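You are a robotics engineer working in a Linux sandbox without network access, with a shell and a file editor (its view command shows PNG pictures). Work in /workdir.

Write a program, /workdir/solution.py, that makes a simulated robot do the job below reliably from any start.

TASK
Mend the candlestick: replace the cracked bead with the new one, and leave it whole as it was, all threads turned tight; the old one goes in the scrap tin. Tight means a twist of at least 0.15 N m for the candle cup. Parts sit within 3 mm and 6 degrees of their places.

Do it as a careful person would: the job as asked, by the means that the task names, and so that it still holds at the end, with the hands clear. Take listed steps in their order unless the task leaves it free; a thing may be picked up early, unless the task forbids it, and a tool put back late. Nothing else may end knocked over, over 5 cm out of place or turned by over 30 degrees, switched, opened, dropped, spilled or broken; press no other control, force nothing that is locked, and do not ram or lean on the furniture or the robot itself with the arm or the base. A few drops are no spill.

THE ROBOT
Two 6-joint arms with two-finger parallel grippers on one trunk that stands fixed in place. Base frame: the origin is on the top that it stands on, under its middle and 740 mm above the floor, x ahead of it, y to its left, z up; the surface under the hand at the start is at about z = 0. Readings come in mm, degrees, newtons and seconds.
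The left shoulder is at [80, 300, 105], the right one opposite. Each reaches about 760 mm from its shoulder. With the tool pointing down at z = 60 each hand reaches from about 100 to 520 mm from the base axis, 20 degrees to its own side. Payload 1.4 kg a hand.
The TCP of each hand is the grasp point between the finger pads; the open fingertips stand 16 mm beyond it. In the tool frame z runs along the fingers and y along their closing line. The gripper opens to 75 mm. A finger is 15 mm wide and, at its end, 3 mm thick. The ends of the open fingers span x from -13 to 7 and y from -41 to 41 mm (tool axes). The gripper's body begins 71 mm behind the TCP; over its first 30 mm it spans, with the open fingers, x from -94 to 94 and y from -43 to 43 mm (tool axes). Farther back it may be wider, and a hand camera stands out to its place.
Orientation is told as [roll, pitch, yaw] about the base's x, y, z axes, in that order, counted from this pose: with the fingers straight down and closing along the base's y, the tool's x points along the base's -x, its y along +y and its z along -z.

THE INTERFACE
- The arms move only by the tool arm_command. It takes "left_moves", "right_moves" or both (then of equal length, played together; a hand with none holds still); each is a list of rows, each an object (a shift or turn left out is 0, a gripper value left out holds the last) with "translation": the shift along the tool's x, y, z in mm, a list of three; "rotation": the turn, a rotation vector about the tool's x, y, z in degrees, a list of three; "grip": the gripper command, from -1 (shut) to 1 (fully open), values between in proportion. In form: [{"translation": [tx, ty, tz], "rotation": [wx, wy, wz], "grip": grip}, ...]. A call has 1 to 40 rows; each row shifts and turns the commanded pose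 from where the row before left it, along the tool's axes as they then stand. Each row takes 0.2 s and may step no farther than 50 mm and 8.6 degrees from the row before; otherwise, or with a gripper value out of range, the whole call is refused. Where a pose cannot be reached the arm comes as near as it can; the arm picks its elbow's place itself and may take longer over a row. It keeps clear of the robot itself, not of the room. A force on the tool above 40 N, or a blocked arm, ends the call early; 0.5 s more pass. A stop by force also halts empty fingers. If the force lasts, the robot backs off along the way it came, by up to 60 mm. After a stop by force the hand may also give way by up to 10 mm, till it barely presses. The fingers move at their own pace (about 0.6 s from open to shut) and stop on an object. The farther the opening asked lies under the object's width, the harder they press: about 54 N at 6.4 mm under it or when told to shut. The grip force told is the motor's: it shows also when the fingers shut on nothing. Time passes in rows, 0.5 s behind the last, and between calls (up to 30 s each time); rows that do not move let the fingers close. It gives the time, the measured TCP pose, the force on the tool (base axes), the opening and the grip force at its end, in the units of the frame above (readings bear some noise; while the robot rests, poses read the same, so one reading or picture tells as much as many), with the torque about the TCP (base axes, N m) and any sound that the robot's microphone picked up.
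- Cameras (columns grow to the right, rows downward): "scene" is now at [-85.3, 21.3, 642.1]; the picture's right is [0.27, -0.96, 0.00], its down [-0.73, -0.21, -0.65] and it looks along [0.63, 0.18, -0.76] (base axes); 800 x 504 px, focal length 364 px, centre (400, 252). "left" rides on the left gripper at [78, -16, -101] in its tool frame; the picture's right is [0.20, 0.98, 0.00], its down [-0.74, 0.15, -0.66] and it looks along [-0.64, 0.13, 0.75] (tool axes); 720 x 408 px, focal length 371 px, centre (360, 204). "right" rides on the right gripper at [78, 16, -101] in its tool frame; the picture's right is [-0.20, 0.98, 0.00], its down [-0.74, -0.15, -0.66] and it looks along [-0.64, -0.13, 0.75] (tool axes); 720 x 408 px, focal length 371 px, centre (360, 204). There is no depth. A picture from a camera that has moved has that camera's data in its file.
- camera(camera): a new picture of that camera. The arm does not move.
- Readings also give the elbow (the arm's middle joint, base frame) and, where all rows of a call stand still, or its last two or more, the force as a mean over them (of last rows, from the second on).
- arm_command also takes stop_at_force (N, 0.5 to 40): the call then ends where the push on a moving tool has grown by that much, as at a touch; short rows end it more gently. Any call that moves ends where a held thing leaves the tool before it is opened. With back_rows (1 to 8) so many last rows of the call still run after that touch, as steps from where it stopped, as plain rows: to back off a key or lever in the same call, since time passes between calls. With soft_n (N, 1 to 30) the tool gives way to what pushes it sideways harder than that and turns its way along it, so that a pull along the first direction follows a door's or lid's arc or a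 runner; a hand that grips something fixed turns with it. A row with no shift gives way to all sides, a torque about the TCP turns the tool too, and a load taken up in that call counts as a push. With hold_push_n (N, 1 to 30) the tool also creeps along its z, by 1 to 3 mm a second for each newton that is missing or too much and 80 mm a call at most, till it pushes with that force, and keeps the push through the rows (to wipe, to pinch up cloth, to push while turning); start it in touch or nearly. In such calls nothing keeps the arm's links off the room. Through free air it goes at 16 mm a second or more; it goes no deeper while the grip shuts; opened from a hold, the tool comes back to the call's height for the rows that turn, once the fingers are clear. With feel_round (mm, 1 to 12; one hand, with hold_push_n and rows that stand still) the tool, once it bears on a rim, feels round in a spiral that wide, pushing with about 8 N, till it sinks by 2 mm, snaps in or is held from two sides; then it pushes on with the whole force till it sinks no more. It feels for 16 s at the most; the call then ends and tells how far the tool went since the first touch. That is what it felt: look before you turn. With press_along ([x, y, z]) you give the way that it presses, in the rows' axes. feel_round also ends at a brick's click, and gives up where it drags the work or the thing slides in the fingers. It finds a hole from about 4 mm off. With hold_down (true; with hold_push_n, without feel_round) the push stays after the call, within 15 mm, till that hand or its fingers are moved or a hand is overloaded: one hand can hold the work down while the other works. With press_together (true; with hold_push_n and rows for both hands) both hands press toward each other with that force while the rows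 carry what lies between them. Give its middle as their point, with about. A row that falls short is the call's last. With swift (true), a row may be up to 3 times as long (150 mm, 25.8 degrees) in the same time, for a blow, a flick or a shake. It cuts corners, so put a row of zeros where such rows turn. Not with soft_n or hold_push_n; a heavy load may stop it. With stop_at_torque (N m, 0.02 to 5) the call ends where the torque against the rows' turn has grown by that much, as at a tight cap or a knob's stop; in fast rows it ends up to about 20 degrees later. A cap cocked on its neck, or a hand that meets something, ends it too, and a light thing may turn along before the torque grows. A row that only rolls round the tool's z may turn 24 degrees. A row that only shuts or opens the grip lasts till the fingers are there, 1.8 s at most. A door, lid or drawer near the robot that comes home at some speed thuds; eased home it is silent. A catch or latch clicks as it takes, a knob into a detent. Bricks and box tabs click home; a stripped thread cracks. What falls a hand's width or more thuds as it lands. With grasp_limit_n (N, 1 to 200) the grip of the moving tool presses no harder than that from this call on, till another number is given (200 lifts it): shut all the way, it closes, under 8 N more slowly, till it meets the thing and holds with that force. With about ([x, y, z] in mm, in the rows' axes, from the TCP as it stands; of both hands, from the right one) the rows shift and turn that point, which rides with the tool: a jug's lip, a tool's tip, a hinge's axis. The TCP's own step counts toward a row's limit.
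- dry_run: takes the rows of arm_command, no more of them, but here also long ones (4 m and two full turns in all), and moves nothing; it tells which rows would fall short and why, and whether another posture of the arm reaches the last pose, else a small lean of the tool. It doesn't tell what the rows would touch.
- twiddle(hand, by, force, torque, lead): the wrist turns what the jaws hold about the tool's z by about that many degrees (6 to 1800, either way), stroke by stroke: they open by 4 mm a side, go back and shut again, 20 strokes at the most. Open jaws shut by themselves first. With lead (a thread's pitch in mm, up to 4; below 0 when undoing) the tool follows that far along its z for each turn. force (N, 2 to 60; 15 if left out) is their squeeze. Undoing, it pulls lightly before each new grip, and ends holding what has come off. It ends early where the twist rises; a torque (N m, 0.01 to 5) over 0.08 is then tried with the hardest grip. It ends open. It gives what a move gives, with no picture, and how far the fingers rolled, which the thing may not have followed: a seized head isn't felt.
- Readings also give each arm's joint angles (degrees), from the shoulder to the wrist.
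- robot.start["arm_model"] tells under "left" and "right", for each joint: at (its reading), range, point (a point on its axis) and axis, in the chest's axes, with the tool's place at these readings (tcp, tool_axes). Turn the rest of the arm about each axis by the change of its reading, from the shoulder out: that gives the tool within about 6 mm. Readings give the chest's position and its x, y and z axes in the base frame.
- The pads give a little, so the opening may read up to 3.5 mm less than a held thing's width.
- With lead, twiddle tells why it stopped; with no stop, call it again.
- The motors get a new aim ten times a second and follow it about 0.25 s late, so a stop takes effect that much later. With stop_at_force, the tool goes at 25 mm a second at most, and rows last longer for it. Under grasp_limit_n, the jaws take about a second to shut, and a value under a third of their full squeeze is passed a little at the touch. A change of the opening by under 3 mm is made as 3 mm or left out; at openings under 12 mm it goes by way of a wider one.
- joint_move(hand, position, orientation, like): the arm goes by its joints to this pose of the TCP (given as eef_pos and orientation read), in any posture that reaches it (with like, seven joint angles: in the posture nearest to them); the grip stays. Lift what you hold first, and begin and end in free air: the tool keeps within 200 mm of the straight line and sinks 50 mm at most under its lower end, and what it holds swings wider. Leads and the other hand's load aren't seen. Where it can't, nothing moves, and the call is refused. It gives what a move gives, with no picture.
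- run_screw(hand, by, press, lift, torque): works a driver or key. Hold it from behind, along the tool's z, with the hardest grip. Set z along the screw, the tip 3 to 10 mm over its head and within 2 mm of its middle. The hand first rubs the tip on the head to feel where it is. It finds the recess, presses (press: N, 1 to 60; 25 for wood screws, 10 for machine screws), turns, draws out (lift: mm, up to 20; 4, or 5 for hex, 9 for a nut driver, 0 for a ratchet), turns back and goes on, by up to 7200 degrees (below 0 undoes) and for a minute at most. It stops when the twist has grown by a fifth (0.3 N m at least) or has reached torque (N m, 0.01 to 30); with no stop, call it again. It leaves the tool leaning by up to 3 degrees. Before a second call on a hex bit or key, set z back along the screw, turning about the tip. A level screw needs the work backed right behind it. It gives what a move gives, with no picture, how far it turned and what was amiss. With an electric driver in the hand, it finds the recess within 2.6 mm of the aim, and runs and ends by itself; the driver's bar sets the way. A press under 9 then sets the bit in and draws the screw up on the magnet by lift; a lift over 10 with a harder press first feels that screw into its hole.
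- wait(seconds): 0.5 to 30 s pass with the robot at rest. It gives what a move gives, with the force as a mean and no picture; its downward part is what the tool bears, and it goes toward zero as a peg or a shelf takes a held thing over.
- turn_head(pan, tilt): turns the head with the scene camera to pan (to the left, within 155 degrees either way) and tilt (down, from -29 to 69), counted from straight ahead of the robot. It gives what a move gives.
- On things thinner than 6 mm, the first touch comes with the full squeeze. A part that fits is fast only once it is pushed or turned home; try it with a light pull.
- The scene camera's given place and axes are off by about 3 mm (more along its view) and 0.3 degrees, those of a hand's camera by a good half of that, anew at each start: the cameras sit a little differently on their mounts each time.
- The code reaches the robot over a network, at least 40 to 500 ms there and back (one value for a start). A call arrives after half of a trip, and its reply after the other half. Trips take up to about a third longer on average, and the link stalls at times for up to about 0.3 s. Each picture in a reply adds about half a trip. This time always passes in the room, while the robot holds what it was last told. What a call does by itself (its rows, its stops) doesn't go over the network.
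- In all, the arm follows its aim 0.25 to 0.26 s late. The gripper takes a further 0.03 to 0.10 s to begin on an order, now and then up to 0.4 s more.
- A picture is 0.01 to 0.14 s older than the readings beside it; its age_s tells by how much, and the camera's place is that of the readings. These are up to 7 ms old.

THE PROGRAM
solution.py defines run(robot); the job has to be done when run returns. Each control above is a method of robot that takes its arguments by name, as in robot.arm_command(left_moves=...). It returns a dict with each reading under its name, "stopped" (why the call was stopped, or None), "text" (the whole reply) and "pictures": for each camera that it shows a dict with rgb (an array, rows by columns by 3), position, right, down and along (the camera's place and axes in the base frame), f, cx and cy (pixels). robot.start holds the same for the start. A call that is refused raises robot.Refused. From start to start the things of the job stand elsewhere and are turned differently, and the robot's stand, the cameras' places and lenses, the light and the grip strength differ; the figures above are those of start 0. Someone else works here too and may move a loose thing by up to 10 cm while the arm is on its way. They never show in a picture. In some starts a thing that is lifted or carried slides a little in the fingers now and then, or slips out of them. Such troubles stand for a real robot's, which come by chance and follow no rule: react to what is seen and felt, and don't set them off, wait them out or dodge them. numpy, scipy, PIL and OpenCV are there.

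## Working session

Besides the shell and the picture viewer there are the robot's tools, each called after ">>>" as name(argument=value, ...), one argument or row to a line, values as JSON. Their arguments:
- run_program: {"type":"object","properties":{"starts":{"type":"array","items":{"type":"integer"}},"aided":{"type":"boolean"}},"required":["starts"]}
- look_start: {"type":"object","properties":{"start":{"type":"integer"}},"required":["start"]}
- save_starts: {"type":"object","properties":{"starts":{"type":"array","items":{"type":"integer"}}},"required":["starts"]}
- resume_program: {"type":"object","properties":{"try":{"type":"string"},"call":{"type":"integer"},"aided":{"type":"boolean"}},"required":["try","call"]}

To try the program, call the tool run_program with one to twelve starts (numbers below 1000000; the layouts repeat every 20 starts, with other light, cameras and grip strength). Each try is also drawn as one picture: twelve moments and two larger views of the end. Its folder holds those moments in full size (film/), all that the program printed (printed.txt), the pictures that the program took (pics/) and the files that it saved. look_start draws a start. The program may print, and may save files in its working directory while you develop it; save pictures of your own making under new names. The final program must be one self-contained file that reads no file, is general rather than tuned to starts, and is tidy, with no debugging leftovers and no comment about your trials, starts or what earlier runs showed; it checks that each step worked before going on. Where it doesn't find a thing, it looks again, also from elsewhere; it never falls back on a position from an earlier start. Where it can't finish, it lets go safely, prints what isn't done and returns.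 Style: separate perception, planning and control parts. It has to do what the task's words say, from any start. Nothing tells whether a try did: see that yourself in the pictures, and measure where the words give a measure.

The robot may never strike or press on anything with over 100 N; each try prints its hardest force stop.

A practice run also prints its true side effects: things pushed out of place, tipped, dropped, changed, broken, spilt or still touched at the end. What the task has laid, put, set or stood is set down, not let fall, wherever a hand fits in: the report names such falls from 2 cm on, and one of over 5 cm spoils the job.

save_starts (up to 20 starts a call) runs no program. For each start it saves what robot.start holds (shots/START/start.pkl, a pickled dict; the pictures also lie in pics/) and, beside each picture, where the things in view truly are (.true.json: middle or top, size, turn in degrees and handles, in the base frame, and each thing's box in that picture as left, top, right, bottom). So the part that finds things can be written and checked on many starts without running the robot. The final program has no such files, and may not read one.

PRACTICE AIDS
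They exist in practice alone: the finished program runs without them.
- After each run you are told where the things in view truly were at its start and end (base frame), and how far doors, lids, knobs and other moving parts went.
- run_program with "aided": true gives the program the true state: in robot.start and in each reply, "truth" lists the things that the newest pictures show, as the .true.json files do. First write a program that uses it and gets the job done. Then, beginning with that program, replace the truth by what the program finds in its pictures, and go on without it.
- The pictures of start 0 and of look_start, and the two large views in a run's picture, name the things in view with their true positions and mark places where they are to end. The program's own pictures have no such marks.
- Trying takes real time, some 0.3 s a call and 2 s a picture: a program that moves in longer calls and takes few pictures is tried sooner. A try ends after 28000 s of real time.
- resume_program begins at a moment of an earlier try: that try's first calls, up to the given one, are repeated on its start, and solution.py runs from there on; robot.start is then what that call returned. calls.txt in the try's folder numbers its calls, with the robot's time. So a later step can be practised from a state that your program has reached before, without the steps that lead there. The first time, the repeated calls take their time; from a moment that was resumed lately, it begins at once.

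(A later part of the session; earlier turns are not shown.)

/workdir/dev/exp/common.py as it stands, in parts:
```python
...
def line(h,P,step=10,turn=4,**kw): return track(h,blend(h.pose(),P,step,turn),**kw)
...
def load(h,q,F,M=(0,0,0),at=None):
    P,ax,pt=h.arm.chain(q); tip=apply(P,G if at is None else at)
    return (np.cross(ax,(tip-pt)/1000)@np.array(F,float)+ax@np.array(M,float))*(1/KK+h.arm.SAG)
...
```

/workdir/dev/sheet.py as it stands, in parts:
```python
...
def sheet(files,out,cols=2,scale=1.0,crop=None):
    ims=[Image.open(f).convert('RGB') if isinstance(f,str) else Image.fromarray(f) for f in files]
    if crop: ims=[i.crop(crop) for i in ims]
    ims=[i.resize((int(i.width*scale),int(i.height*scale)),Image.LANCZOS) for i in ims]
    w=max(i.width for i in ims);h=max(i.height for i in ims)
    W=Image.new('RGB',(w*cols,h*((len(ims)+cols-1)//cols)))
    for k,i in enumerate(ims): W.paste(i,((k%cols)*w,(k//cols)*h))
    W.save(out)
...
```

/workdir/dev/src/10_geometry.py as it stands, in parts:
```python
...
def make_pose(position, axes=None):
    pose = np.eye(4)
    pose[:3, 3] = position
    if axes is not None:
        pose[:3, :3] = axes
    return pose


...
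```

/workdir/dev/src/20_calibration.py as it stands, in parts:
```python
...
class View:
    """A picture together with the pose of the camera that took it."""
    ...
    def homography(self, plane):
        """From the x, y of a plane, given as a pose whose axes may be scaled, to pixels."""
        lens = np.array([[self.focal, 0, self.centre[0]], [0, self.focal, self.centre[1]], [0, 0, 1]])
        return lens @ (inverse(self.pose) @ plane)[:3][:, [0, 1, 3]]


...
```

```bash
cd /workdir; cat dev/src/20_calibration.py
```

```text
# ======================================================================================
# Perception, part 1: pictures, and the calibration of the arms on the printed leaflet.
# ======================================================================================


class View:
    """A picture together with the pose of the camera that took it."""

    def __init__(self, picture, pose=None):
        self.rgb = np.ascontiguousarray(picture["rgb"], np.uint8)
        self.pose = read_camera_pose(picture) if pose is None else pose
        self.focal = picture["f"]
        self.centre = np.array([picture["cx"], picture["cy"]]) - 0.5
        self.size = np.array(self.rgb.shape[1::-1])

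    @property
    def origin(self):
        return self.pose[:3, 3]

    def project(self, points):
        local = apply(inverse(self.pose), points)
        return self.centre + self.focal * local[..., :2] / np.maximum(local[..., 2:], 1.0)

    def rays(self, pixels):
        flat = (np.asarray(pixels, float) - self.centre) / self.focal
        return np.concatenate([flat, np.ones_like(flat[..., :1])], axis=-1) @ self.pose[:3, :3].T

    def on_level(self, pixels, z):
        rays = self.rays(pixels)
        return self.origin + rays * (z - self.origin[2]) / np.minimum(rays[..., 2:], -1e-3)

    def shows(self, pixels, margin=2):
        return np.all((pixels >= margin) & (pixels < self.size - margin), axis=-1)

    def homography(self, plane):
        """From the x, y of a plane, given as a pose whose axes may be scaled, to pixels."""
        lens = np.array([[self.focal, 0, self.centre[0]], [0, self.focal, self.centre[1]], [0, 0, 1]])
        return lens @ (inverse(self.pose) @ plane)[:3][:, [0, 1, 3]]


def map_points(homography, points):
    mapped = np.c_[points, np.ones(len(points))] @ homography.T
    return mapped[:, :2] / mapped[:, 2:]


class Calibration:
    """Bundle adjustment of both arms' errors on the print of the leaflet, which is flat.

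    The leaflet's pose has x to its right, y down its face and z into it.
    """

    SCALE = 1.4                                   # px for each mm of a straightened picture
    PATCH, SEARCH = 12, 6
    PLAY = np.array([0.15, 0.03, 0.03, 0.04, 0.1, 0.05])
    ARM_PRIOR = np.array([3, 1, 1, 5, 5, 5] + [15, 15, 8] + [1.5] * 3 + [0.2] * 3, float)
    SCENE_PRIOR = np.array([3, 3, 3, 0.3, 0.3, 0.3])

    def __init__(self, arms, scene_picture):
        self.arms = arms
        self.scene = View(scene_picture)
        self.told_scene = self.scene.pose.copy()
        self.shots = []
        self.play = np.zeros((0, 6))
        self.errors = {side: np.zeros(15) for side in arms}
        self.scene_error = np.zeros(6)
        face = rot(1, 30) @ np.array([[0, 0, 1], [-1, 0, 0], [0, -1, 0.0]])
        self.leaflet = make_pose([560, 60, 130], face)
        self.marks = np.zeros((0, 2))

    def add(self, side, picture):
        self.shots.append((side, self.arms[side].motors_at(picture), View(picture)))
        self.play = np.vstack([self.play, np.zeros(6)])
        self._pose_views()

    def views(self):
        return [view for _, _, view in self.shots] + [self.scene]

    def locate_leaflet(self):
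        """A first fit, on features that the hands' pictures share with the scene picture."""
        half_size = np.array([520, 260])
        sift = cv2.SIFT_create(contrastThreshold=0.02)
        features = []
        for view in self.views():
            grey, usable, to_view = self._straighten(view, half_size, 1.0)
            keys, codes = sift.detectAndCompute(grey, usable)
            features.append((np.float32([key.pt for key in keys]), codes, to_view))
        places, codes, to_scene = features.pop()
        sightings = []
        for index, (own_places, own_codes, to_view) in enumerate(features):
            if len(own_places) < 10 or len(places) < 10:
                continue
            pairs = np.array([(best.queryIdx, best.trainIdx) for best, second
                              in cv2.BFMatcher().knnMatch(codes, own_codes, 2)
                              if best.distance < 0.8 * second.distance])
            if len(pairs) < 12:
                continue
            _, agree = cv2.findHomography(places[pairs[:, 0]], own_places[pairs[:, 1]], cv2.RANSAC, 3.0)
            if agree is not None and agree.sum() >= 12:
                pairs = pairs[agree[:, 0] > 0]
                pixels = map_points(to_view, own_places[pairs[:, 1]])
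                sightings += [(index, mark, *pixel) for mark, pixel in zip(pairs[:, 0], pixels)]
        if len({sighting[0] for sighting in sightings}) < 3:
            return False
        sightings = np.array(sightings)
        used, sightings[:, 1] = np.unique(sightings[:, 1].astype(int), return_inverse=True)
        in_scene = np.c_[np.full(len(used), len(self.shots)), np.arange(len(used)),
                         map_points(to_scene, places[used])]
        self.marks = places[used].astype(float) - half_size
        self._adjust(np.vstack([sightings, in_scene]), noise=0.7, rounds=14)
        middle = np.percentile(self.marks, [3, 97], axis=0).mean(axis=0)
        self.leaflet = self.leaflet @ make_pose([*middle, 0])
        self.marks -= middle
        return True

    def refine(self):
        """A fine fit on patches of print; gives how many pictures of each hand agree with it."""
        half_size = np.array([230, 170])
        flats = [self._straighten(view, half_size, self.SCALE) for view in self.views()]
        details = [self._detail(grey) for grey, _, _ in flats]
        weights = np.array([usable for _, usable, _ in flats], np.float32)
        template = (np.array(details) * weights).sum(axis=0) / np.maximum(weights.sum(axis=0), 1)
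        edge = self.PATCH + self.SEARCH
        inner = np.zeros(template.shape, np.uint8)
        inner[edge:-edge, edge:-edge] = weights.sum(axis=0)[edge:-edge, edge:-edge] >= 3
        corners = cv2.goodFeaturesToTrack(template, 180, 0.02, 14, mask=inner, blockSize=7)
        if corners is None:
            return {side: 0 for side in self.arms}
        corners = corners[:, 0].round().astype(int)
        sightings = []
        for index, ((_, usable, to_view), detail) in enumerate(zip(flats, details)):
            for mark, corner in enumerate(corners):
                place = self._match_patch(template, detail, usable, corner)
                if place is not None:
                    sightings.append((index, mark, *map_points(to_view, place[None])[0]))
        sightings = np.array(sightings)
        self.marks = corners / self.SCALE - half_size
        misses = self._adjust(sightings, noise=0.2, rounds=6)
        counts = np.bincount(sightings[misses < 0.5, 0].astype(int), minlength=len(flats))
        return {side: sum(count >= 25 for count, shot in zip(counts, self.shots) if shot[0] == side)
                for side in self.arms}

    def scene_view(self, picture):
        """A scene picture, with the camera's place corrected as it was for the calibration."""
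        return View(picture, read_camera_pose(picture) @ inverse(self.told_scene) @ self.scene.pose)

    def _straighten(self, view, half_size, scale):
        """The picture as seen square on the leaflet, where it is usable, and the way back."""
        plane = self.leaflet @ make_pose([*-half_size, 0], np.eye(3) / scale)
        to_view, size = view.homography(plane), tuple(int(n) for n in 2 * half_size * scale)
        grey = cv2.warpPerspective(cv2.cvtColor(view.rgb, cv2.COLOR_RGB2GRAY), to_view, size,
                                   flags=cv2.WARP_INVERSE_MAP | cv2.INTER_CUBIC)
        block = np.ones((int(11 * scale),) * 2, np.uint8)
        dark = cv2.GaussianBlur(grey, (0, 0), 2) < 0.35 * np.percentile(view.rgb, 90)
        hidden = cv2.dilate(cv2.morphologyEx(dark.astype(np.uint8), cv2.MORPH_OPEN, block), block)
        return grey, 1 - hidden, to_view

    @staticmethod
    def _detail(grey):
        grey = grey.astype(np.float32) + 5
        return cv2.GaussianBlur(grey, (0, 0), 0.8) / cv2.GaussianBlur(grey, (0, 0), 6)

    def _match_patch(self, template, detail, usable, corner):
        (x, y), r, w = corner, self.PATCH, self.PATCH + self.SEARCH
        window = np.s_[y - w:y + w + 1, x - w:x + w + 1]
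        if not usable[window].all():
            return None
        score = cv2.matchTemplate(detail[window], template[y - r:y + r + 1, x - r:x + r + 1],
                                  cv2.TM_CCOEFF_NORMED)
        row, column = np.unravel_index(score.argmax(), score.shape)
        if score[row, column] < 0.7 or not 0 < min(row, column) <= max(row, column) < 2 * self.SEARCH:
            return None
        fine = [peak_shift(*score[row, column - 1:column + 2]), peak_shift(*score[row - 1:row + 2, column])]
        return corner + np.array([column, row]) - self.SEARCH + fine

    def _pose_views(self):
        """Sets each camera by the present estimate.

        Gives for each view the unknowns that it hangs on, and the shift and turn they give it.
        """
        first = {side: 15 * n for n, side in enumerate(self.arms)}
        for side, arm in self.arms.items():
            errors = self.errors[side]
            arm.zero_errors, arm.base_error = errors[:6], errors[6:9]
            arm.mount = arm.told_mount @ make_pose(errors[9:12], from_rotvec(errors[12:]))
        links = []
        for index, (side, motors, view) in enumerate(self.shots):
            arm = self.arms[side]
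            tool, axes, points = arm.chain(arm.link_angles(motors) + self.play[index])
            view.pose = shifted(tool, arm.base_error) @ arm.mount
            turns = np.radians(axes)
            joints = np.c_[np.cross(turns, view.origin - arm.base_error - points), turns].T
            effect = np.hstack([joints, np.eye(6, 3), own_motion(view.pose), joints])
            links.append((np.r_[first[side] + np.arange(15), 36 + 6 * index + np.arange(6)], effect))
        self.scene.pose = self.told_scene @ make_pose(self.scene_error[:3], from_rotvec(self.scene_error[3:]))
        return links + [(30 + np.arange(6), own_motion(self.scene.pose))]

    def _adjust(self, sightings, noise, rounds):
        """Gauss-Newton on rows of (view, mark, column, row); gives each row's miss in pixels."""
        priors = np.r_[self.ARM_PRIOR, self.ARM_PRIOR, self.SCENE_PRIOR, np.tile(self.PLAY, len(self.shots))]
        plane_at, marks_at = len(priors), len(priors) + 3
        stiffness = np.r_[priors ** -2.0, 1e-4, 1e-2, 1e-2, np.full(self.marks.size, 1e-4)]
        misses = np.zeros(len(sightings))
        for count in range(rounds):
            state = np.r_[np.concatenate(list(self.errors.values())), self.scene_error, self.play.ravel()]
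            normal, slope = np.diag(stiffness), np.zeros(len(stiffness))
            slope[:plane_at] = state * stiffness[:plane_at]
            trust = noise * max(2.0, 4.0 ** (rounds / 2 - count))
            for index, (view, (columns, effect)) in enumerate(zip(self.views(), self._pose_views())):
                rows = np.flatnonzero(sightings[:, 0] == index)
                marks = sightings[rows, 1].astype(int)
                flat = self.marks[marks]
                points = apply(self.leaflet, np.c_[flat, np.zeros(len(flat))])
                miss = view.project(points) - sightings[rows, 2:]
                misses[rows] = np.linalg.norm(miss, axis=1)
                by_point = pixel_slopes(view, points)
                by_camera = np.concatenate([-by_point, np.cross(by_point, (points - view.origin)[:, None])], 2)
                by_leaflet = by_point @ self.leaflet[:3, :3]
                lift = np.c_[np.ones(len(flat)), np.radians(flat[:, 1]), -np.radians(flat[:, 0])]
                values = np.concatenate([by_camera @ effect, by_leaflet[..., 2:] * lift[:, None],
                                         by_leaflet[..., :2]], axis=2)
                where = np.c_[np.tile(np.r_[columns, plane_at + np.arange(3)], (len(marks), 1)),
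                              marks_at + 2 * marks, marks_at + 2 * marks + 1]
                root = 1 / noise / np.sqrt(1 + (misses[rows] / trust) ** 2)
                jacobian = sparse.csr_matrix(
                    ((values * root[:, None, None]).ravel(), np.repeat(where, 2, axis=0).ravel(),
                     np.arange(2 * len(marks) + 1) * where.shape[1]), shape=(2 * len(marks), len(slope)))
                normal += (jacobian.T @ jacobian).toarray()
                slope += jacobian.T @ (miss * root[:, None]).ravel()
            step = -np.linalg.solve(normal, slope)
            state += step[:plane_at]
            self.errors = dict(zip(self.arms, state[:30].reshape(2, 15)))
            self.scene_error, self.play = state[30:36], state[36:].reshape(-1, 6)
            depth, *tilts = step[plane_at:marks_at]
            self.leaflet = self.leaflet @ make_pose([0, 0, depth], from_rotvec([*tilts, 0]))
            self.marks = self.marks + step[marks_at:].reshape(-1, 2)
        self._pose_views()
        return misses


def own_motion(pose):
    """Shift (mm) and turn (radians) in the base's axes for unit steps along a pose's own axes."""
    motion = np.zeros((6, 6))
    motion[:3, :3], motion[3:, 3:] = pose[:3, :3], np.radians(pose[:3, :3])
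    return motion


def pixel_slopes(view, points):
    """How each point's pixel moves as the point moves: one 2 x 3 matrix a point."""
    local = apply(inverse(view.pose), points)
    slopes = np.zeros((len(local), 2, 3))
    slopes[:, 0, 0] = slopes[:, 1, 1] = 1
    slopes[:, :, 2] = -local[:, :2] / local[:, 2:]
    return view.focal / local[:, 2, None, None] * slopes @ view.pose[:3, :3].T


def peak_shift(before, top, after):
    """Where the parabola through three evenly spaced values peaks, counted from the middle one."""
    return 0.5 * (before - after) / np.minimum(before - 2 * top + after, -1e-9)
```

```bash
cd /workdir; cat dev/exp/hand0.py; cat dev/exp/common.py; cat dev/x.sh; cat dev/lib.py; cat dev/sheet.py; cat dev/plot.py
```

```text
import pickle,time
np.set_printoptions(suppress=True,linewidth=200,precision=2)
LOG=[]
class Hand:
    def __init__(s,robot,side,arm=None):
        s.robot,s.side=robot,side; s.arm=arm or Kinematics(side,robot.start); s.reply=robot.start
        s.aim=read_tool_pose(robot.start,side); s.lag=np.zeros(6)
    def motors(s): return s.arm.solve(read_tool_pose(s.reply,s.side))
    def pose(s): return s.arm.true_pose(s.motors())
    def send(s,qs,grip=None,**kw):
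        rows=[]
        for q in qs:
            P=s.arm.chain(q)[0]; d=inverse(s.aim)@P; s.aim=P
            rows.append({'translation':d[:3,3].tolist(),'rotation':to_rotvec(d[:3,:3]).tolist(),**({} if grip is None else {'grip':grip})})
        for i in range(0,len(rows),40):
            s.reply=s.robot.arm_command(**{s.side+'_moves':rows[i:i+40]},**kw)
            if s.reply['stopped']:
                print('STOP',s.reply['stopped']); s.aim=read_tool_pose(s.reply,s.side); break
            e=s.motors()-qs[min(i+39,len(qs)-1)]
            if 'out of reach' in s.reply['text']: print('OFF',e); s.aim=read_tool_pose(s.reply,s.side); break
        LOG.append((s.side,np.array(qs),s.motors(),s.reply['time']))
        return s.reply
    def swing(s,P,step=30,turn=6,**kw):
        a=s.arm.solve(s.aim); b=s.arm.motors_for(P)
        if s.arm.slack(P)<0: print('unreachable',P[:3,3],b)
        ps=[s.arm.chain(a+(b-a)*t)[0] for t in np.linspace(0,1,11)]
        n=int(np.ceil(max(max(np.linalg.norm(u[:3,3]-v[:3,3])/step,np.linalg.norm(to_rotvec(u[:3,:3].T@v[:3,:3]))/turn) for u,v in zip(ps,ps[1:]))*10+1e-6))
        return s.send([a+(b-a)*k/n for k in range(1,n+1)],**kw)
    def line(s,P,step=15,turn=4,**kw):
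        return s.send([s.arm.motors_for(p) for p in blend(s.arm.true_pose(s.arm.solve(s.aim)),P,step,turn)],**kw)
    def picture(s): return s.robot.camera(camera=s.side)['pictures'][s.side]
    def view(s):
        p=s.picture(); v=View(p,s.arm.true_pose(s.arm.motors_at(p))@s.arm.mount); v.tool=v.pose@inverse(s.arm.mount); return v
def calibrate(robot,H):
    for s,h in H.items():
        sg=h.arm.sign
        h.line(make_pose(h.pose()[:3,3]+[-60,0,50],leaning(0,18)),25,6)
        h.swing(make_pose([290,330*sg,270],leaning(0,42)))
    robot.turn_head(pan=5,tilt=50)
    cal=Calibration({s:h.arm for s,h in H.items()},robot.camera(camera='scene')['pictures']['scene'])
    T=np.array([550,60,130.])
    for s,h in H.items():
        sg=h.arm.sign; rng=np.random.default_rng(3); looks=[]
        for y in np.linspace(330,20,10):
            while True:
                p=np.array([rng.uniform(220,350),y*sg,rng.uniform(255,320)])
                P=make_pose(p,leaning(heading_of(T-p)+rng.uniform(-25,25),rng.uniform(25,48))@rot(2,rng.uniform(-25,25)))
                if h.arm.slack(P)>4: break
            h.swing(P); h.send([h.arm.solve(h.aim)]); cal.add(s,h.picture())
        h.swing(make_pose([290,330*sg,270],leaning(0,42)))
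    print(cal.locate_leaflet(),cal.refine(),cal.refine(),cal.errors,cal.leaflet[:3,3])
    return cal
def thing(r,name): return [t for t in r['truth'] if t['name']==name]
def setup(robot,errors):
    H={s:Hand(robot,s) for s in('left','right')}
    for s,h in H.items():
        e=np.array(errors[s]); a=h.arm; a.zero_errors,a.base_error=e[:6],e[6:9]; a.mount=a.told_mount@make_pose(e[9:12],from_rotvec(e[12:]))
    return H
CAL17={'left':[-0.05,0.22,0.08,0.77,0.81,-1.29,-7.47+8.9,-6.15+1.65,-4.11+6.9,1.52,-0.86,0.1,0.03,0.17,0.08],'right':[0.37,0.73,-0.15,0.7,0.78,-1.69,-6.99+8.9,-1.7+1.65,-3.05+6.9,-1.25,0.78,2.,-0.03,0.09,0.15]}
FR=np.array([.22,.33,.45,.42,.3,.3])
G=np.array([0,0,7.])
def grasp(p,hd,lean): 
    R=leaning(hd,lean); return make_pose(np.array(p)-R@G,R)
def track(h,path,grip=None,**kw):
    qs=[h.arm.motors_for(p) for p in path]; prev=h.motors(); out=[]
    for q in qs:
        h.lag=np.clip(h.lag+3*(q-prev),-FR,FR); out.append(q+h.lag); prev=q
    return h.send(out,grip,**kw)
def line(h,P,step=10,turn=4,**kw): return track(h,blend(h.pose(),P,step,turn),**kw)
def settle(h,P,tol=.5,n=6,verbose=False):
    q=h.arm.motors_for(P); es=[]
    for k in range(n):
        e=q-h.motors(); d=np.linalg.norm(h.pose()[:3,3]-P[:3,3]); es.append(round(d,1))
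        if d<tol: break
        lag=h.arm.solve(h.aim)-h.motors()
        new=np.where(abs(e)<.04,lag,np.sign(e)*np.maximum(lag*np.sign(e),.7*FR))
        h.lag=np.clip(new,-FR,FR); h.send([q+new])
    if verbose: print('settle',es)
def grip(h,w,**kw):
    return h.send([h.arm.solve(h.aim)],grip=float(np.clip(w/37.5-1,-1,1)),**kw)
def tr(robot,*names,cam='left'):
    r=robot.camera(camera=cam); o=[]
    for n in names:
        for t in thing(r,n): o.append(f"{n.split()[-1]} {t['centre']} y{t['yaw']} t{t['tilt']}")
    return ' | '.join(o)
def st(h):
    r=h.reply;s=h.side
    return f"t{r['time']} G{apply(h.pose(),G).round(1)} w{r[s+'_grip_width']} f{r[s+'_finger_force']} F{r[s+'_wrist_force']} T{r[s+'_wrist_torque'][2]} {r.get('sound') or ''}"
def home(H):
    for s,h in H.items():
        h.line(make_pose(h.pose()[:3,3]+[-60,0,50],leaning(0,18)),25,6)
        h.swing(make_pose([290,330*h.arm.sign,270],leaning(0,42)))
KK=np.radians([80,80,80,10,10,10])
def load(h,q,F,M=(0,0,0),at=None):
    P,ax,pt=h.arm.chain(q); tip=apply(P,G if at is None else at)
    return (np.cross(ax,(tip-pt)/1000)@np.array(F,float)+ax@np.array(M,float))*(1/KK+h.arm.SAG)
def ptrack(h,path,Fs,grip=None,at=None,**kw):
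    qs=[h.arm.motors_for(p) for p in path]; prev=getattr(h,'prev',h.motors()); out=[]
    for q,F in zip(qs,np.broadcast_to(Fs,len(qs))):
        h.lag=np.clip(h.lag+3*(q-prev),-FR,FR); out.append(q+h.lag+load(h,q,[0,0,-F],at=at)); prev=q
    h.prev=prev
    return h.send(out,grip,**kw)
#!/bin/bash
cd /workdir/dev; cat src/10*.py src/20*.py exp/hand0.py exp/common.py "$@" > ../solution.py
import glob,os
_d=os.path.dirname(os.path.abspath(__file__))
exec(compile(''.join(open(f).read() for f in sorted(glob.glob(_d+'/src/*.py'))),'solution_src','exec'))
import pickle,time,sys
np.set_printoptions(suppress=True,linewidth=200,precision=2)
import sys
from PIL import Image
def sheet(files,out,cols=2,scale=1.0,crop=None):
    ims=[Image.open(f).convert('RGB') if isinstance(f,str) else Image.fromarray(f) for f in files]
    if crop: ims=[i.crop(crop) for i in ims]
    ims=[i.resize((int(i.width*scale),int(i.height*scale)),Image.LANCZOS) for i in ims]
    w=max(i.width for i in ims);h=max(i.height for i in ims)
    W=Image.new('RGB',(w*cols,h*((len(ims)+cols-1)//cols)))
    for k,i in enumerate(ims): W.paste(i,((k%cols)*w,(k//cols)*h))
    W.save(out)
if __name__=='__main__':
    sheet(sys.argv[4:],sys.argv[1],int(sys.argv[2]),float(sys.argv[3]))
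import numpy as np, cv2
COL=[(200,0,0),(0,140,0),(0,0,220),(200,120,0),(160,0,160),(0,150,150),(0,0,0),(120,120,120)]
def panel(x,y,c=None,title='',w=260,h=200,line=False):
    x=np.asarray(x,float);y=np.asarray(y,float); im=np.full((h,w,3),255,np.uint8)
    x0,x1,y0,y1=np.nanmin(x),np.nanmax(x)+1e-9,np.nanmin(y),np.nanmax(y)+1e-9
    X=lambda v:int(8+(v-x0)/(x1-x0)*(w-16)); Y=lambda v:int(h-16-(v-y0)/(y1-y0)*(h-34))
    if x0<0<x1: cv2.line(im,(X(0),0),(X(0),h),(220,220,220))
    if y0<0<y1: cv2.line(im,(0,Y(0)),(w,Y(0)),(220,220,220))
    for i in range(len(x)):
        if not np.isfinite(x[i]+y[i]): continue
        col=COL[0 if c is None else int(c[i])%8]
        cv2.circle(im,(X(x[i]),Y(y[i])),2,col,-1)
        if line and i and (c is None or c[i]==c[i-1]) and np.isfinite(y[i-1]): cv2.line(im,(X(x[i-1]),Y(y[i-1])),(X(x[i]),Y(y[i])),col,1,cv2.LINE_AA)
    cv2.putText(im,f'{title} y[{y0:.2f},{y1:.2f}]',(3,12),0,.4,(0,0,0),1,cv2.LINE_AA); cv2.putText(im,f'x[{x0:.2f},{x1:.2f}]',(3,h-3),0,.4,(0,0,0),1,cv2.LINE_AA)
    cv2.rectangle(im,(0,0),(w-1,h-1),(0,0,0)); return im
def save(rows,f='/tmp/a.png'): cv2.imwrite(f,np.vstack([np.hstack(r) for r in rows]))
```

```bash
cd /workdir; cat dev/exp/e7.py; echo ------; cat dev/exp/e10.py; cat dev/t8.py
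```

```text
V=[]
def snap(h,tag):
    r=h.robot.camera(camera=h.side); p=r['pictures'][h.side]
    V.append((tag,h.side,p['rgb'],h.arm.true_pose(h.arm.motors_at(p))@h.arm.mount,p['f'],h.arm.true_pose(h.arm.motors_at(p)),r['truth'],h.reply[h.side+'_grip_width']))
def find(robot,name,near=None,cam='scene'):
    t=thing(robot.camera(camera=cam),name)
    if near is not None: t.sort(key=lambda x:np.linalg.norm(np.array(x['centre'])-near))
    return t[0]
def run(robot):
    H=setup(robot,CAL17); L,R=H['left'],H['right']; home(H)
    c=np.array([280,71,0.]); b=heading_of(c-L.arm.base)
    global G; G=np.array([0,0,0.])
    hr=heading_of(c-R.arm.base)+30; RR=leaning(hr,50)@rot(2,90); T=np.array([0,0,16.])
    tip=lambda r,z: make_pose(c-ahead(hr)*r+[0,0,z]-RR@T,RR)
    R.swing(tip(80,120),grip=-1); line(R,tip(40,50)); line(R,tip(24,28),4); settle(R,tip(24,28),1,3)
    ptrack(R,[tip(24,z) for z in(25,22,20,19)],0,at=T); ptrack(R,[tip(24,19)]*6,np.linspace(0,14,6),at=T)
    L.swing(grasp(c+[0,0,240]-ahead(b)*50,b-45,45))
    g=c+[0,0,194]
    line(L,grasp(g-ahead(b-45)*40,b-45,45)); line(L,grasp(g,b-45,45),5)
    for k in range(18):
        r=grip(L,0,grasp_limit_n=30)
        track(L,[grasp(g+[0,0,.25*k],b+x,45) for x in np.linspace(-45,45,14)[1:]])
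        print(k,st(L),tr(robot,'candle cup','candlestick foot',cam='scene'))
        if k==17: break
        grip(L,50)
        track(L,[grasp(g+[0,0,.25*k],b+x,45) for x in np.linspace(45,-45,14)[1:]])
    line(L,grasp(g+[0,0,25],b+45,45),2); print(st(L),tr(robot,'candle cup','candlestick foot'))
    print(robot.dry_run(left_moves=[{'translation':[0,0,30]},{'translation':[0,-60,60]},{'translation':[0,0,400]}]))
    track(L,[grasp(g+[0,0,25],b+x,45) for x in np.linspace(45,0,8)[1:]])
    ptrack(R,[tip(24,19)]*6,np.linspace(14,0,6),at=T); line(R,tip(80,100)); grip(R,75)
    R.swing(grasp(c+[0,0,190]-ahead(55)*110,55,45)); snap(L,'cup over'); snap(R,'cup over')
    spots=[np.array([60,300,0.])+ahead(a)*r for a,r in[(50,300),(38,300),(26,300),(14,300),(3,340),(62,300),(-75,330)]]
    def park(p,z,lean,w):
        hd=heading_of(p-L.arm.base)
        L.swing(grasp(p+[0,0,200],hd,lean),20,4); line(L,grasp(p+[0,0,z+12],hd,lean),15); snap(L,'held')
        line(L,grasp(p+[0,0,z-1.5],hd,lean),1.5); print('down',st(L)); grip(L,w+18); line(L,grasp(p+[0,0,z+50]-ahead(hd)*40,hd,lean),10); snap(L,'parked')
        print(' '.join(f"{t['name']}{t['centre']}t{t.get('tilt')}" for t in V[-1][6] if 'centre' in t and np.linalg.norm(np.array(t['centre'])-p)<50))
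        line(L,grasp(p+[0,0,200]-ahead(hd)*40,hd,lean),25)
    t=[t for t in V[-1][6] if t['name']=='candle cup'][0]
    park(spots[0],apply(L.pose(),G)[2]-t['centre'][2]+18.7,45,32); G=np.array([0,0,6.])
    for k,(name,z0,gz,w,lean) in enumerate([('drip pan',148,11,54,45),('jasper bead',128,10.5,27,45),('silver collar',116,8,28,45),('silver baluster',76,30,29,45),('silver collar',64,8,28,45),('cracked bead',36,14,36,57)]):
        c=at_height(find(robot,'candlestick foot',cam='right')['centre'],0)
        L.swing(grasp(c+[0,0,215]-ahead(b)*50,b,lean)); grip(L,min(w+22,75))
        line(L,grasp(c+[0,0,z0+gz+10]-ahead(b)*50,b,lean),20); snap(L,'before '+name); snap(R,'before '+name)
        P=grasp(c+[0,0,z0+gz],b,lean); line(L,P,6); settle(L,P,1,4); grip(L,0,grasp_limit_n=20); print(name,st(L)); snap(L,'grip '+name)
        h=apply(L.pose(),G)[2]-z0
        line(L,grasp(c+[0,0,178+h],b,lean),4); snap(L,'over '+name); snap(R,'over '+name)
        print(st(L),tr(robot,name,'candlestick foot',cam='right')); pickle.dump(V,open('log.pkl','wb')); assert L.reply['left_grip_width']>10 and abs(L.reply['left_wrist_force'][2])<5
        line(L,grasp(c+[0,0,190+h],b,lean),6)
        park(spots[k+1],h,lean,w)
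    pickle.dump(V,open('log.pkl','wb'))
------
def run(robot):
    H=setup(robot,CAL17); L,R=H['left'],H['right']; home(H)
    global G; G=np.array([0,0,0.])
    c=np.array([280,71,0.]); b=heading_of(c-L.arm.base)
    hr=heading_of(c-R.arm.base)+30; RR=leaning(hr,50)@rot(2,90); T=np.array([0,0,16.])
    tip=lambda r,z: make_pose(c-ahead(hr)*r+[0,0,z]-RR@T,RR)
    R.swing(tip(80,120),grip=-1); line(R,tip(40,50)); line(R,tip(24,28),4); settle(R,tip(24,28),1,3); robot.camera(camera='right')
    def rep(tag): print(tag,st(L),'R',apply(R.pose(),T).round(1),R.reply['right_wrist_force'],tr(robot,'candle cup','candlestick foot',cam='scene'))
    ptrack(R,[tip(24,z) for z in(25,22,20,19)],0,at=T); rep('touch')
    for F in(6,12,18): ptrack(R,[tip(24,19)]*4,np.linspace(F-6,F,4),at=T); rep('press')
    L.swing(grasp(c+[0,0,240]-ahead(b)*50,b+40,45))
    g=c+[0,0,195]; a=b+45
    line(L,grasp(g-ahead(a)*40,a,45)); line(L,grasp(g,a,45),5); settle(L,grasp(g,a,45),1,3)
    robot.camera(camera='left')
    r=grip(L,0); rep('grip'); F=3
    for k in range(18):
        ptrack(L,[grasp(g,a-x,45) for x in (2.5,5,5,5)],F); a-=5; R.reply=L.reply; rep(f'  {a-b:.0f}')
    for k in range(18):
        ptrack(L,[grasp(g,a+x,45) for x in (2.5,5,5,5)],F); a+=5; R.reply=L.reply; rep(f'  back {a-b:.0f}')
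    grip(L,60)
from lib import *
import json,glob
LAY=[]
for s in range(20):
    d={}
    for f in glob.glob(f'../shots/{s}/pics/*.true.json'):
        j=json.load(open(f)); j=j if isinstance(j,list) else j.get('things',j)
        for t in j:
            if 'centre' in t: d[t['name']]=t
    LAY.append(d)
if __name__=='__main__':
  st=pickle.load(open('../shots/17/start.pkl','rb')); K=Kinematics('right',st); print(K.limits)
  for s,d in enumerate(LAY):
    if 'candlestick foot' not in d: print(s,d.keys()); continue
    c=at_height(d['candlestick foot']['centre'],0); b=heading_of(c-K.base); o=[]
    for roll in(90,-90):
      for dh in(-20,0,20,40):
        R=leaning(b+dh,55)@rot(2,roll); tip=c-ahead(b+dh)*24+[0,0,18]
        o.append(round(K.slack(make_pose(tip-R@[0,0,16],R))))
    print(s,c,round(b),o,[ (d[n]['centre'][:2],d[n]['yaw']) for n in('scrap tin','black bead pad','candlestick leaflet') if n in d])
```

View /workdir/start0/pics/000_scene.png

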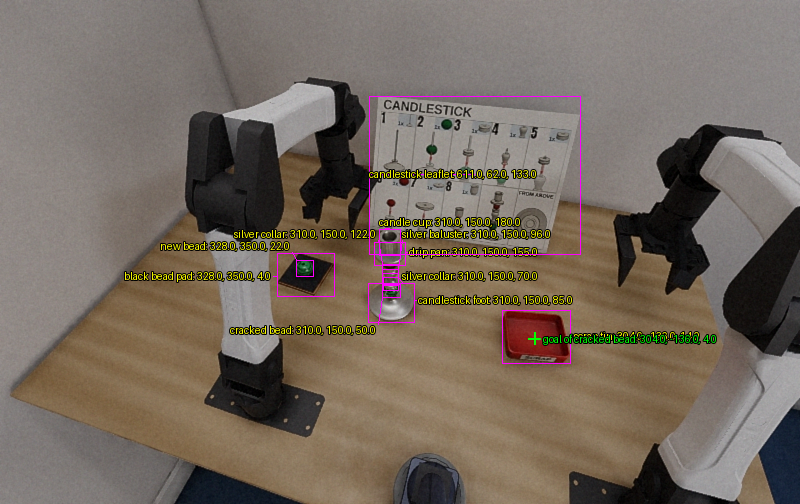

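```bash
cd /workdir/dev; python t8.py; ls ../shots/0 ../shots/0/pics; python sheet.py /tmp/all.png 4 0.5 $(for i in $(seq 0 19); do echo ../shots/$i/pics/*scene.png; done)
```

```text
[[-148.  173.]
 [ -88.  118.]
 [   2.  175.]
 [ -88.   88.]
 [   2.  178.]
 [-118.  118.]]
0 [310. 150.   0.] 61 [14, 32, 50, 43, 50, 32, 14, -9] [([304.0, -136.0], -80.0), ([328.0, 350.0], -95.0), ([611.0, 62.0], -85.0)]
1 [226. -52.   0.] 56 [-2, -1, 12, 31, 12, -1, -2, -29] [([285.0, -207.0], -70.0), ([277.0, 211.0], -92.0), ([518.0, -7.0], -80.0)]
2 [193. 152.   0.] 74 [14, 33, 45, 42, 45, 33, 14, -10] [([332.0, -65.0], -66.0), ([256.0, 341.0], -85.0), ([553.0, 174.0], -98.0)]
3 [127. 107.   0.] 81 [13, 21, 32, 40, 32, 21, 13, -14] [([204.0, -48.0], -117.0), ([199.0, 367.0], -92.0), ([470.0, 174.0], -104.0)]
4 [243.  39.   0.] 62 [13, 15, 26, 39, 26, 15, 13, -16] [([316.0, -184.0], -67.0), ([297.0, 199.0], -73.0), ([587.0, 88.0], -91.0)]
5 [313. 192.   0.] 63 [14, 32, 49, 44, 49, 32, 14, -8] [([259.0, -103.0], -100.0), ([313.0, 305.0], -107.0), ([540.0, 163.0], -82.0)]
6 [342. 126.   0.] 56 [14, 32, 50, 43, 50, 32, 14, -9] [([330.0, -94.0], -66.0), ([332.0, 270.0], -97.0), ([579.0, 89.0], -102.0)]
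7 [318. 116.   0.] 58 [14, 33, 49, 42, 49, 33, 14, -10] [([263.0, -79.0], -75.0), ([332.0, 298.0], -101.0), ([562.0, 90.0], -86.0)]
8 [206. 147.   0.] 72 [14, 33, 44, 42, 44, 33, 14, -10] [([313.0, -186.0], -104.0), ([332.0, 226.0], -84.0), ([603.0, 23.0], -89.0)]
9 [168.  94.   0.] 75 [13, 20, 31, 40, 31, 20, 13, -14] [([332.0, -237.0], -96.0), ([294.0, 138.0], -79.0), ([564.0, -68.0], -75.0)]
10 [179.  68.   0.] 72 [13, 15, 26, 39, 26, 15, 13, -16] [([263.0, -135.0], -59.0), ([237.0, 334.0], -88.0), ([522.0, 2.0], -80.0)]
11 [202.  73.   0.] 69 [13, 18, 29, 39, 29, 18, 13, -15] [([323.0, -113.0], -98.0), ([275.0, 310.0], -90.0), ([534.0, 188.0], -81.0)]
12 [235.  59.   0.] 64 [13, 18, 29, 39, 29, 18, 13, -15] [([223.0, -110.0], -93.0), ([205.0, 332.0], -91.0), ([495.0, 72.0], -94.0)]
13 [342. 137.   0.] 57 [14, 32, 50, 43, 50, 32, 14, -8] [([266.0, -119.0], -99.0), ([274.0, 251.0], -79.0), ([543.0, 103.0], -81.0)]
14 [294. 161.   0.] 63 [14, 32, 50, 43, 50, 32, 14, -9] [([277.0, -188.0], -95.0), ([255.0, 282.0], -82.0), ([522.0, -37.0], -96.0)]
15 [179.   0.   0.] 68 [2, 3, 15, 34, 15, 3, 2, -24] [([313.0, -180.0], -76.0), ([299.0, 230.0], -93.0), ([597.0, 31.0], -99.0)]
16 [384. 106.   0.] 51 [14, 32, 50, 43, 50, 32, 14, -9] [([317.0, -98.0], -97.0), ([304.0, 286.0], -90.0), ([594.0, 30.0], -98.0)]
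17 [280.  71.   0.] 59 [14, 25, 36, 41, 36, 25, 14, -12] [([322.0, -234.0], -65.0), ([303.0, 229.0], -80.0), ([566.0, 67.0], -108.0)]
18 [390.  93.   0.] 50 [14, 32, 50, 43, 50, 32, 14, -9] [([313.0, -137.0], -94.0), ([296.0, 288.0], -82.0), ([597.0, 101.0], -99.0)]
19 [322.  50.   0.] 53 [14, 26, 37, 41, 37, 26, 14, -12] [([197.0, -137.0], -116.0), ([232.0, 313.0], -91.0), ([511.0, 117.0], -88.0)]
../shots/0:
pics
start.pkl

../shots/0/pics:
000_left.json
000_left.png
000_left.true.json
000_right.json
000_right.png
000_right.true.json
000_scene.json
000_scene.png
000_scene.true.json
```

View /tmp/all.png

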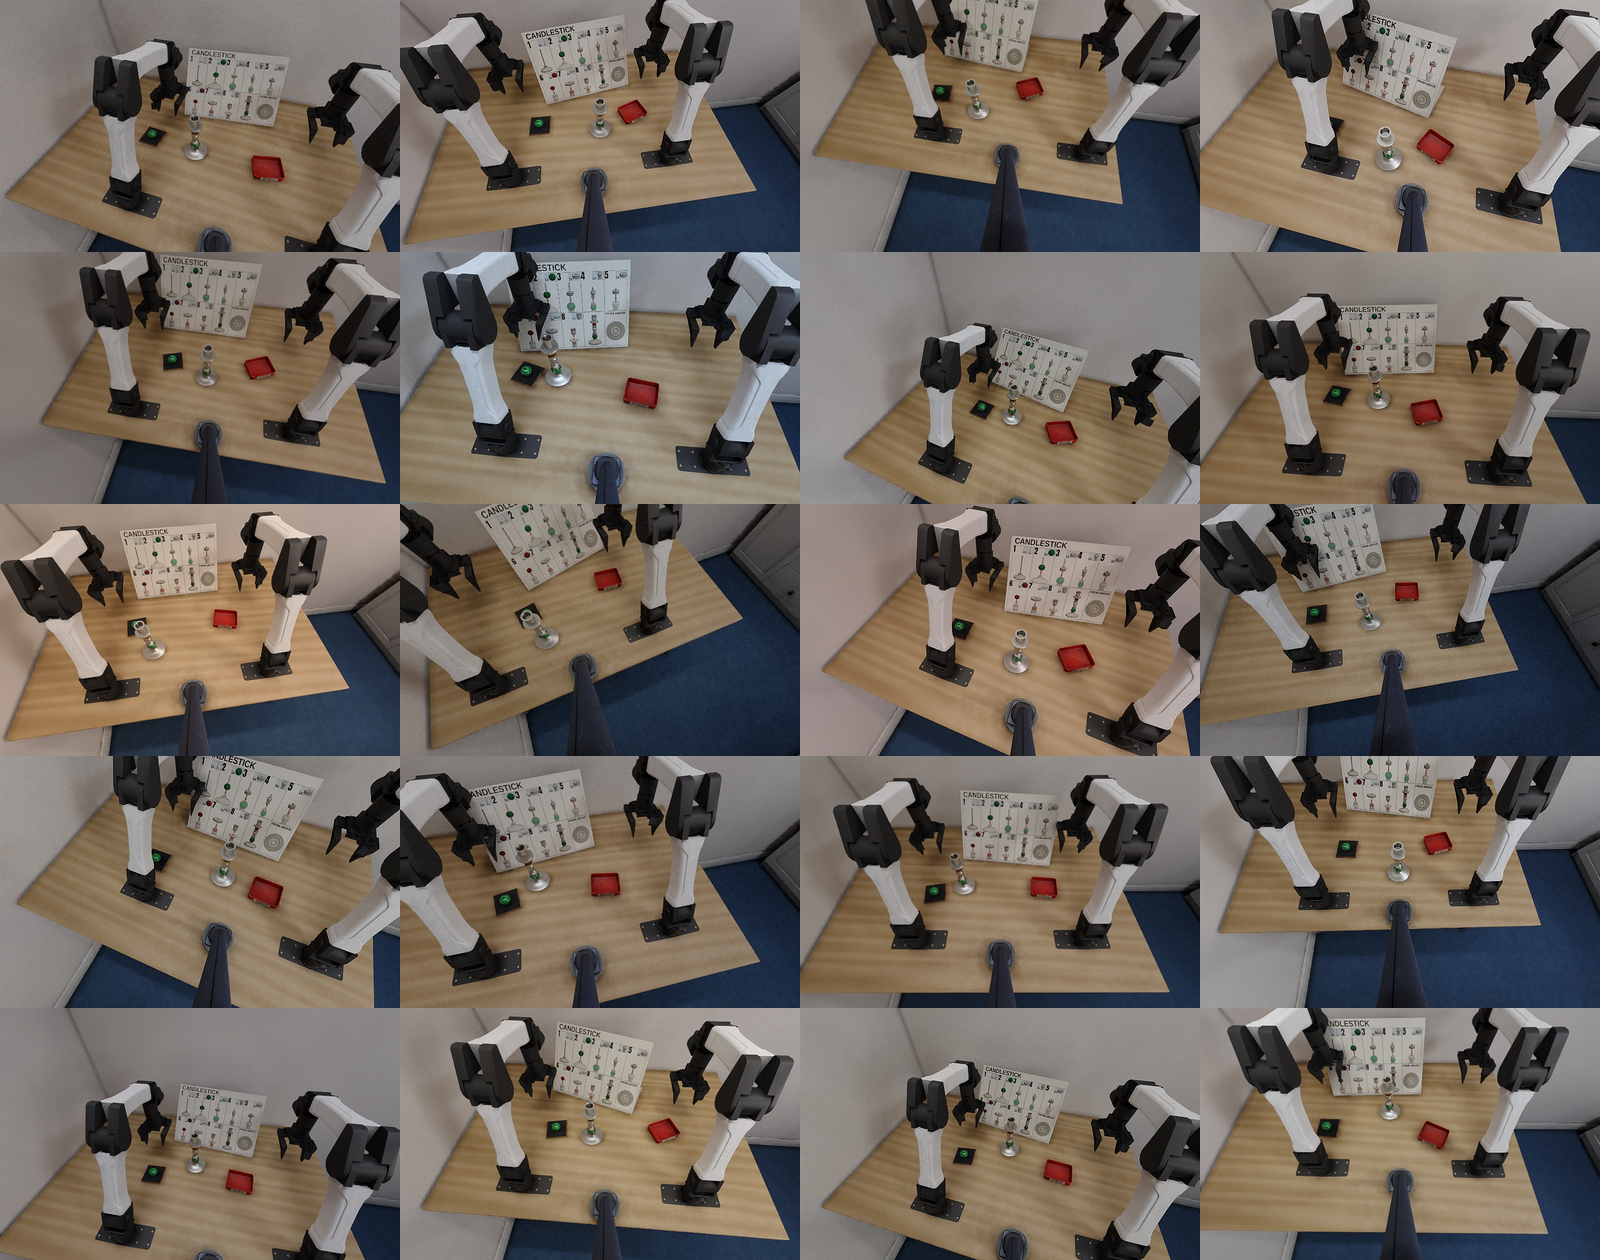

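```bash
cd /workdir/dev; cat > t9.py <<'E'
from lib import *
from sheet import sheet
ims=[]
for s in range(20):
    st=pickle.load(open(f'../shots/{s}/start.pkl','rb')); v=View(st['pictures']['scene'])
    k=4.
    plane=make_pose([900,900,0],np.array([[0,-k,0],[-k,0,0],[0,0,1.]]))
    im=cv2.warpPerspective(v.rgb,v.homography(plane),(400,300),flags=cv2.WARP_INVERSE_MAP|cv2.INTER_LINEAR)
    for x in range(-200,900,200): cv2.line(im,(0,int((900-x)/k)),(400,int((900-x)/k)),(255,255,0),1)
    for y in range(-600,900,200): cv2.line(im,(int((900-y)/k),0),(int((900-y)/k),300),(255,255,0) if y else (255,0,0),1)
    cv2.circle(im,(int(600/k),int(840/k)),int(300/k),(0,255,255),1)
    ims.append(im)
sheet(ims,'/tmp/all.png',4)
E
python t9.py
```

```text
(no output)
```

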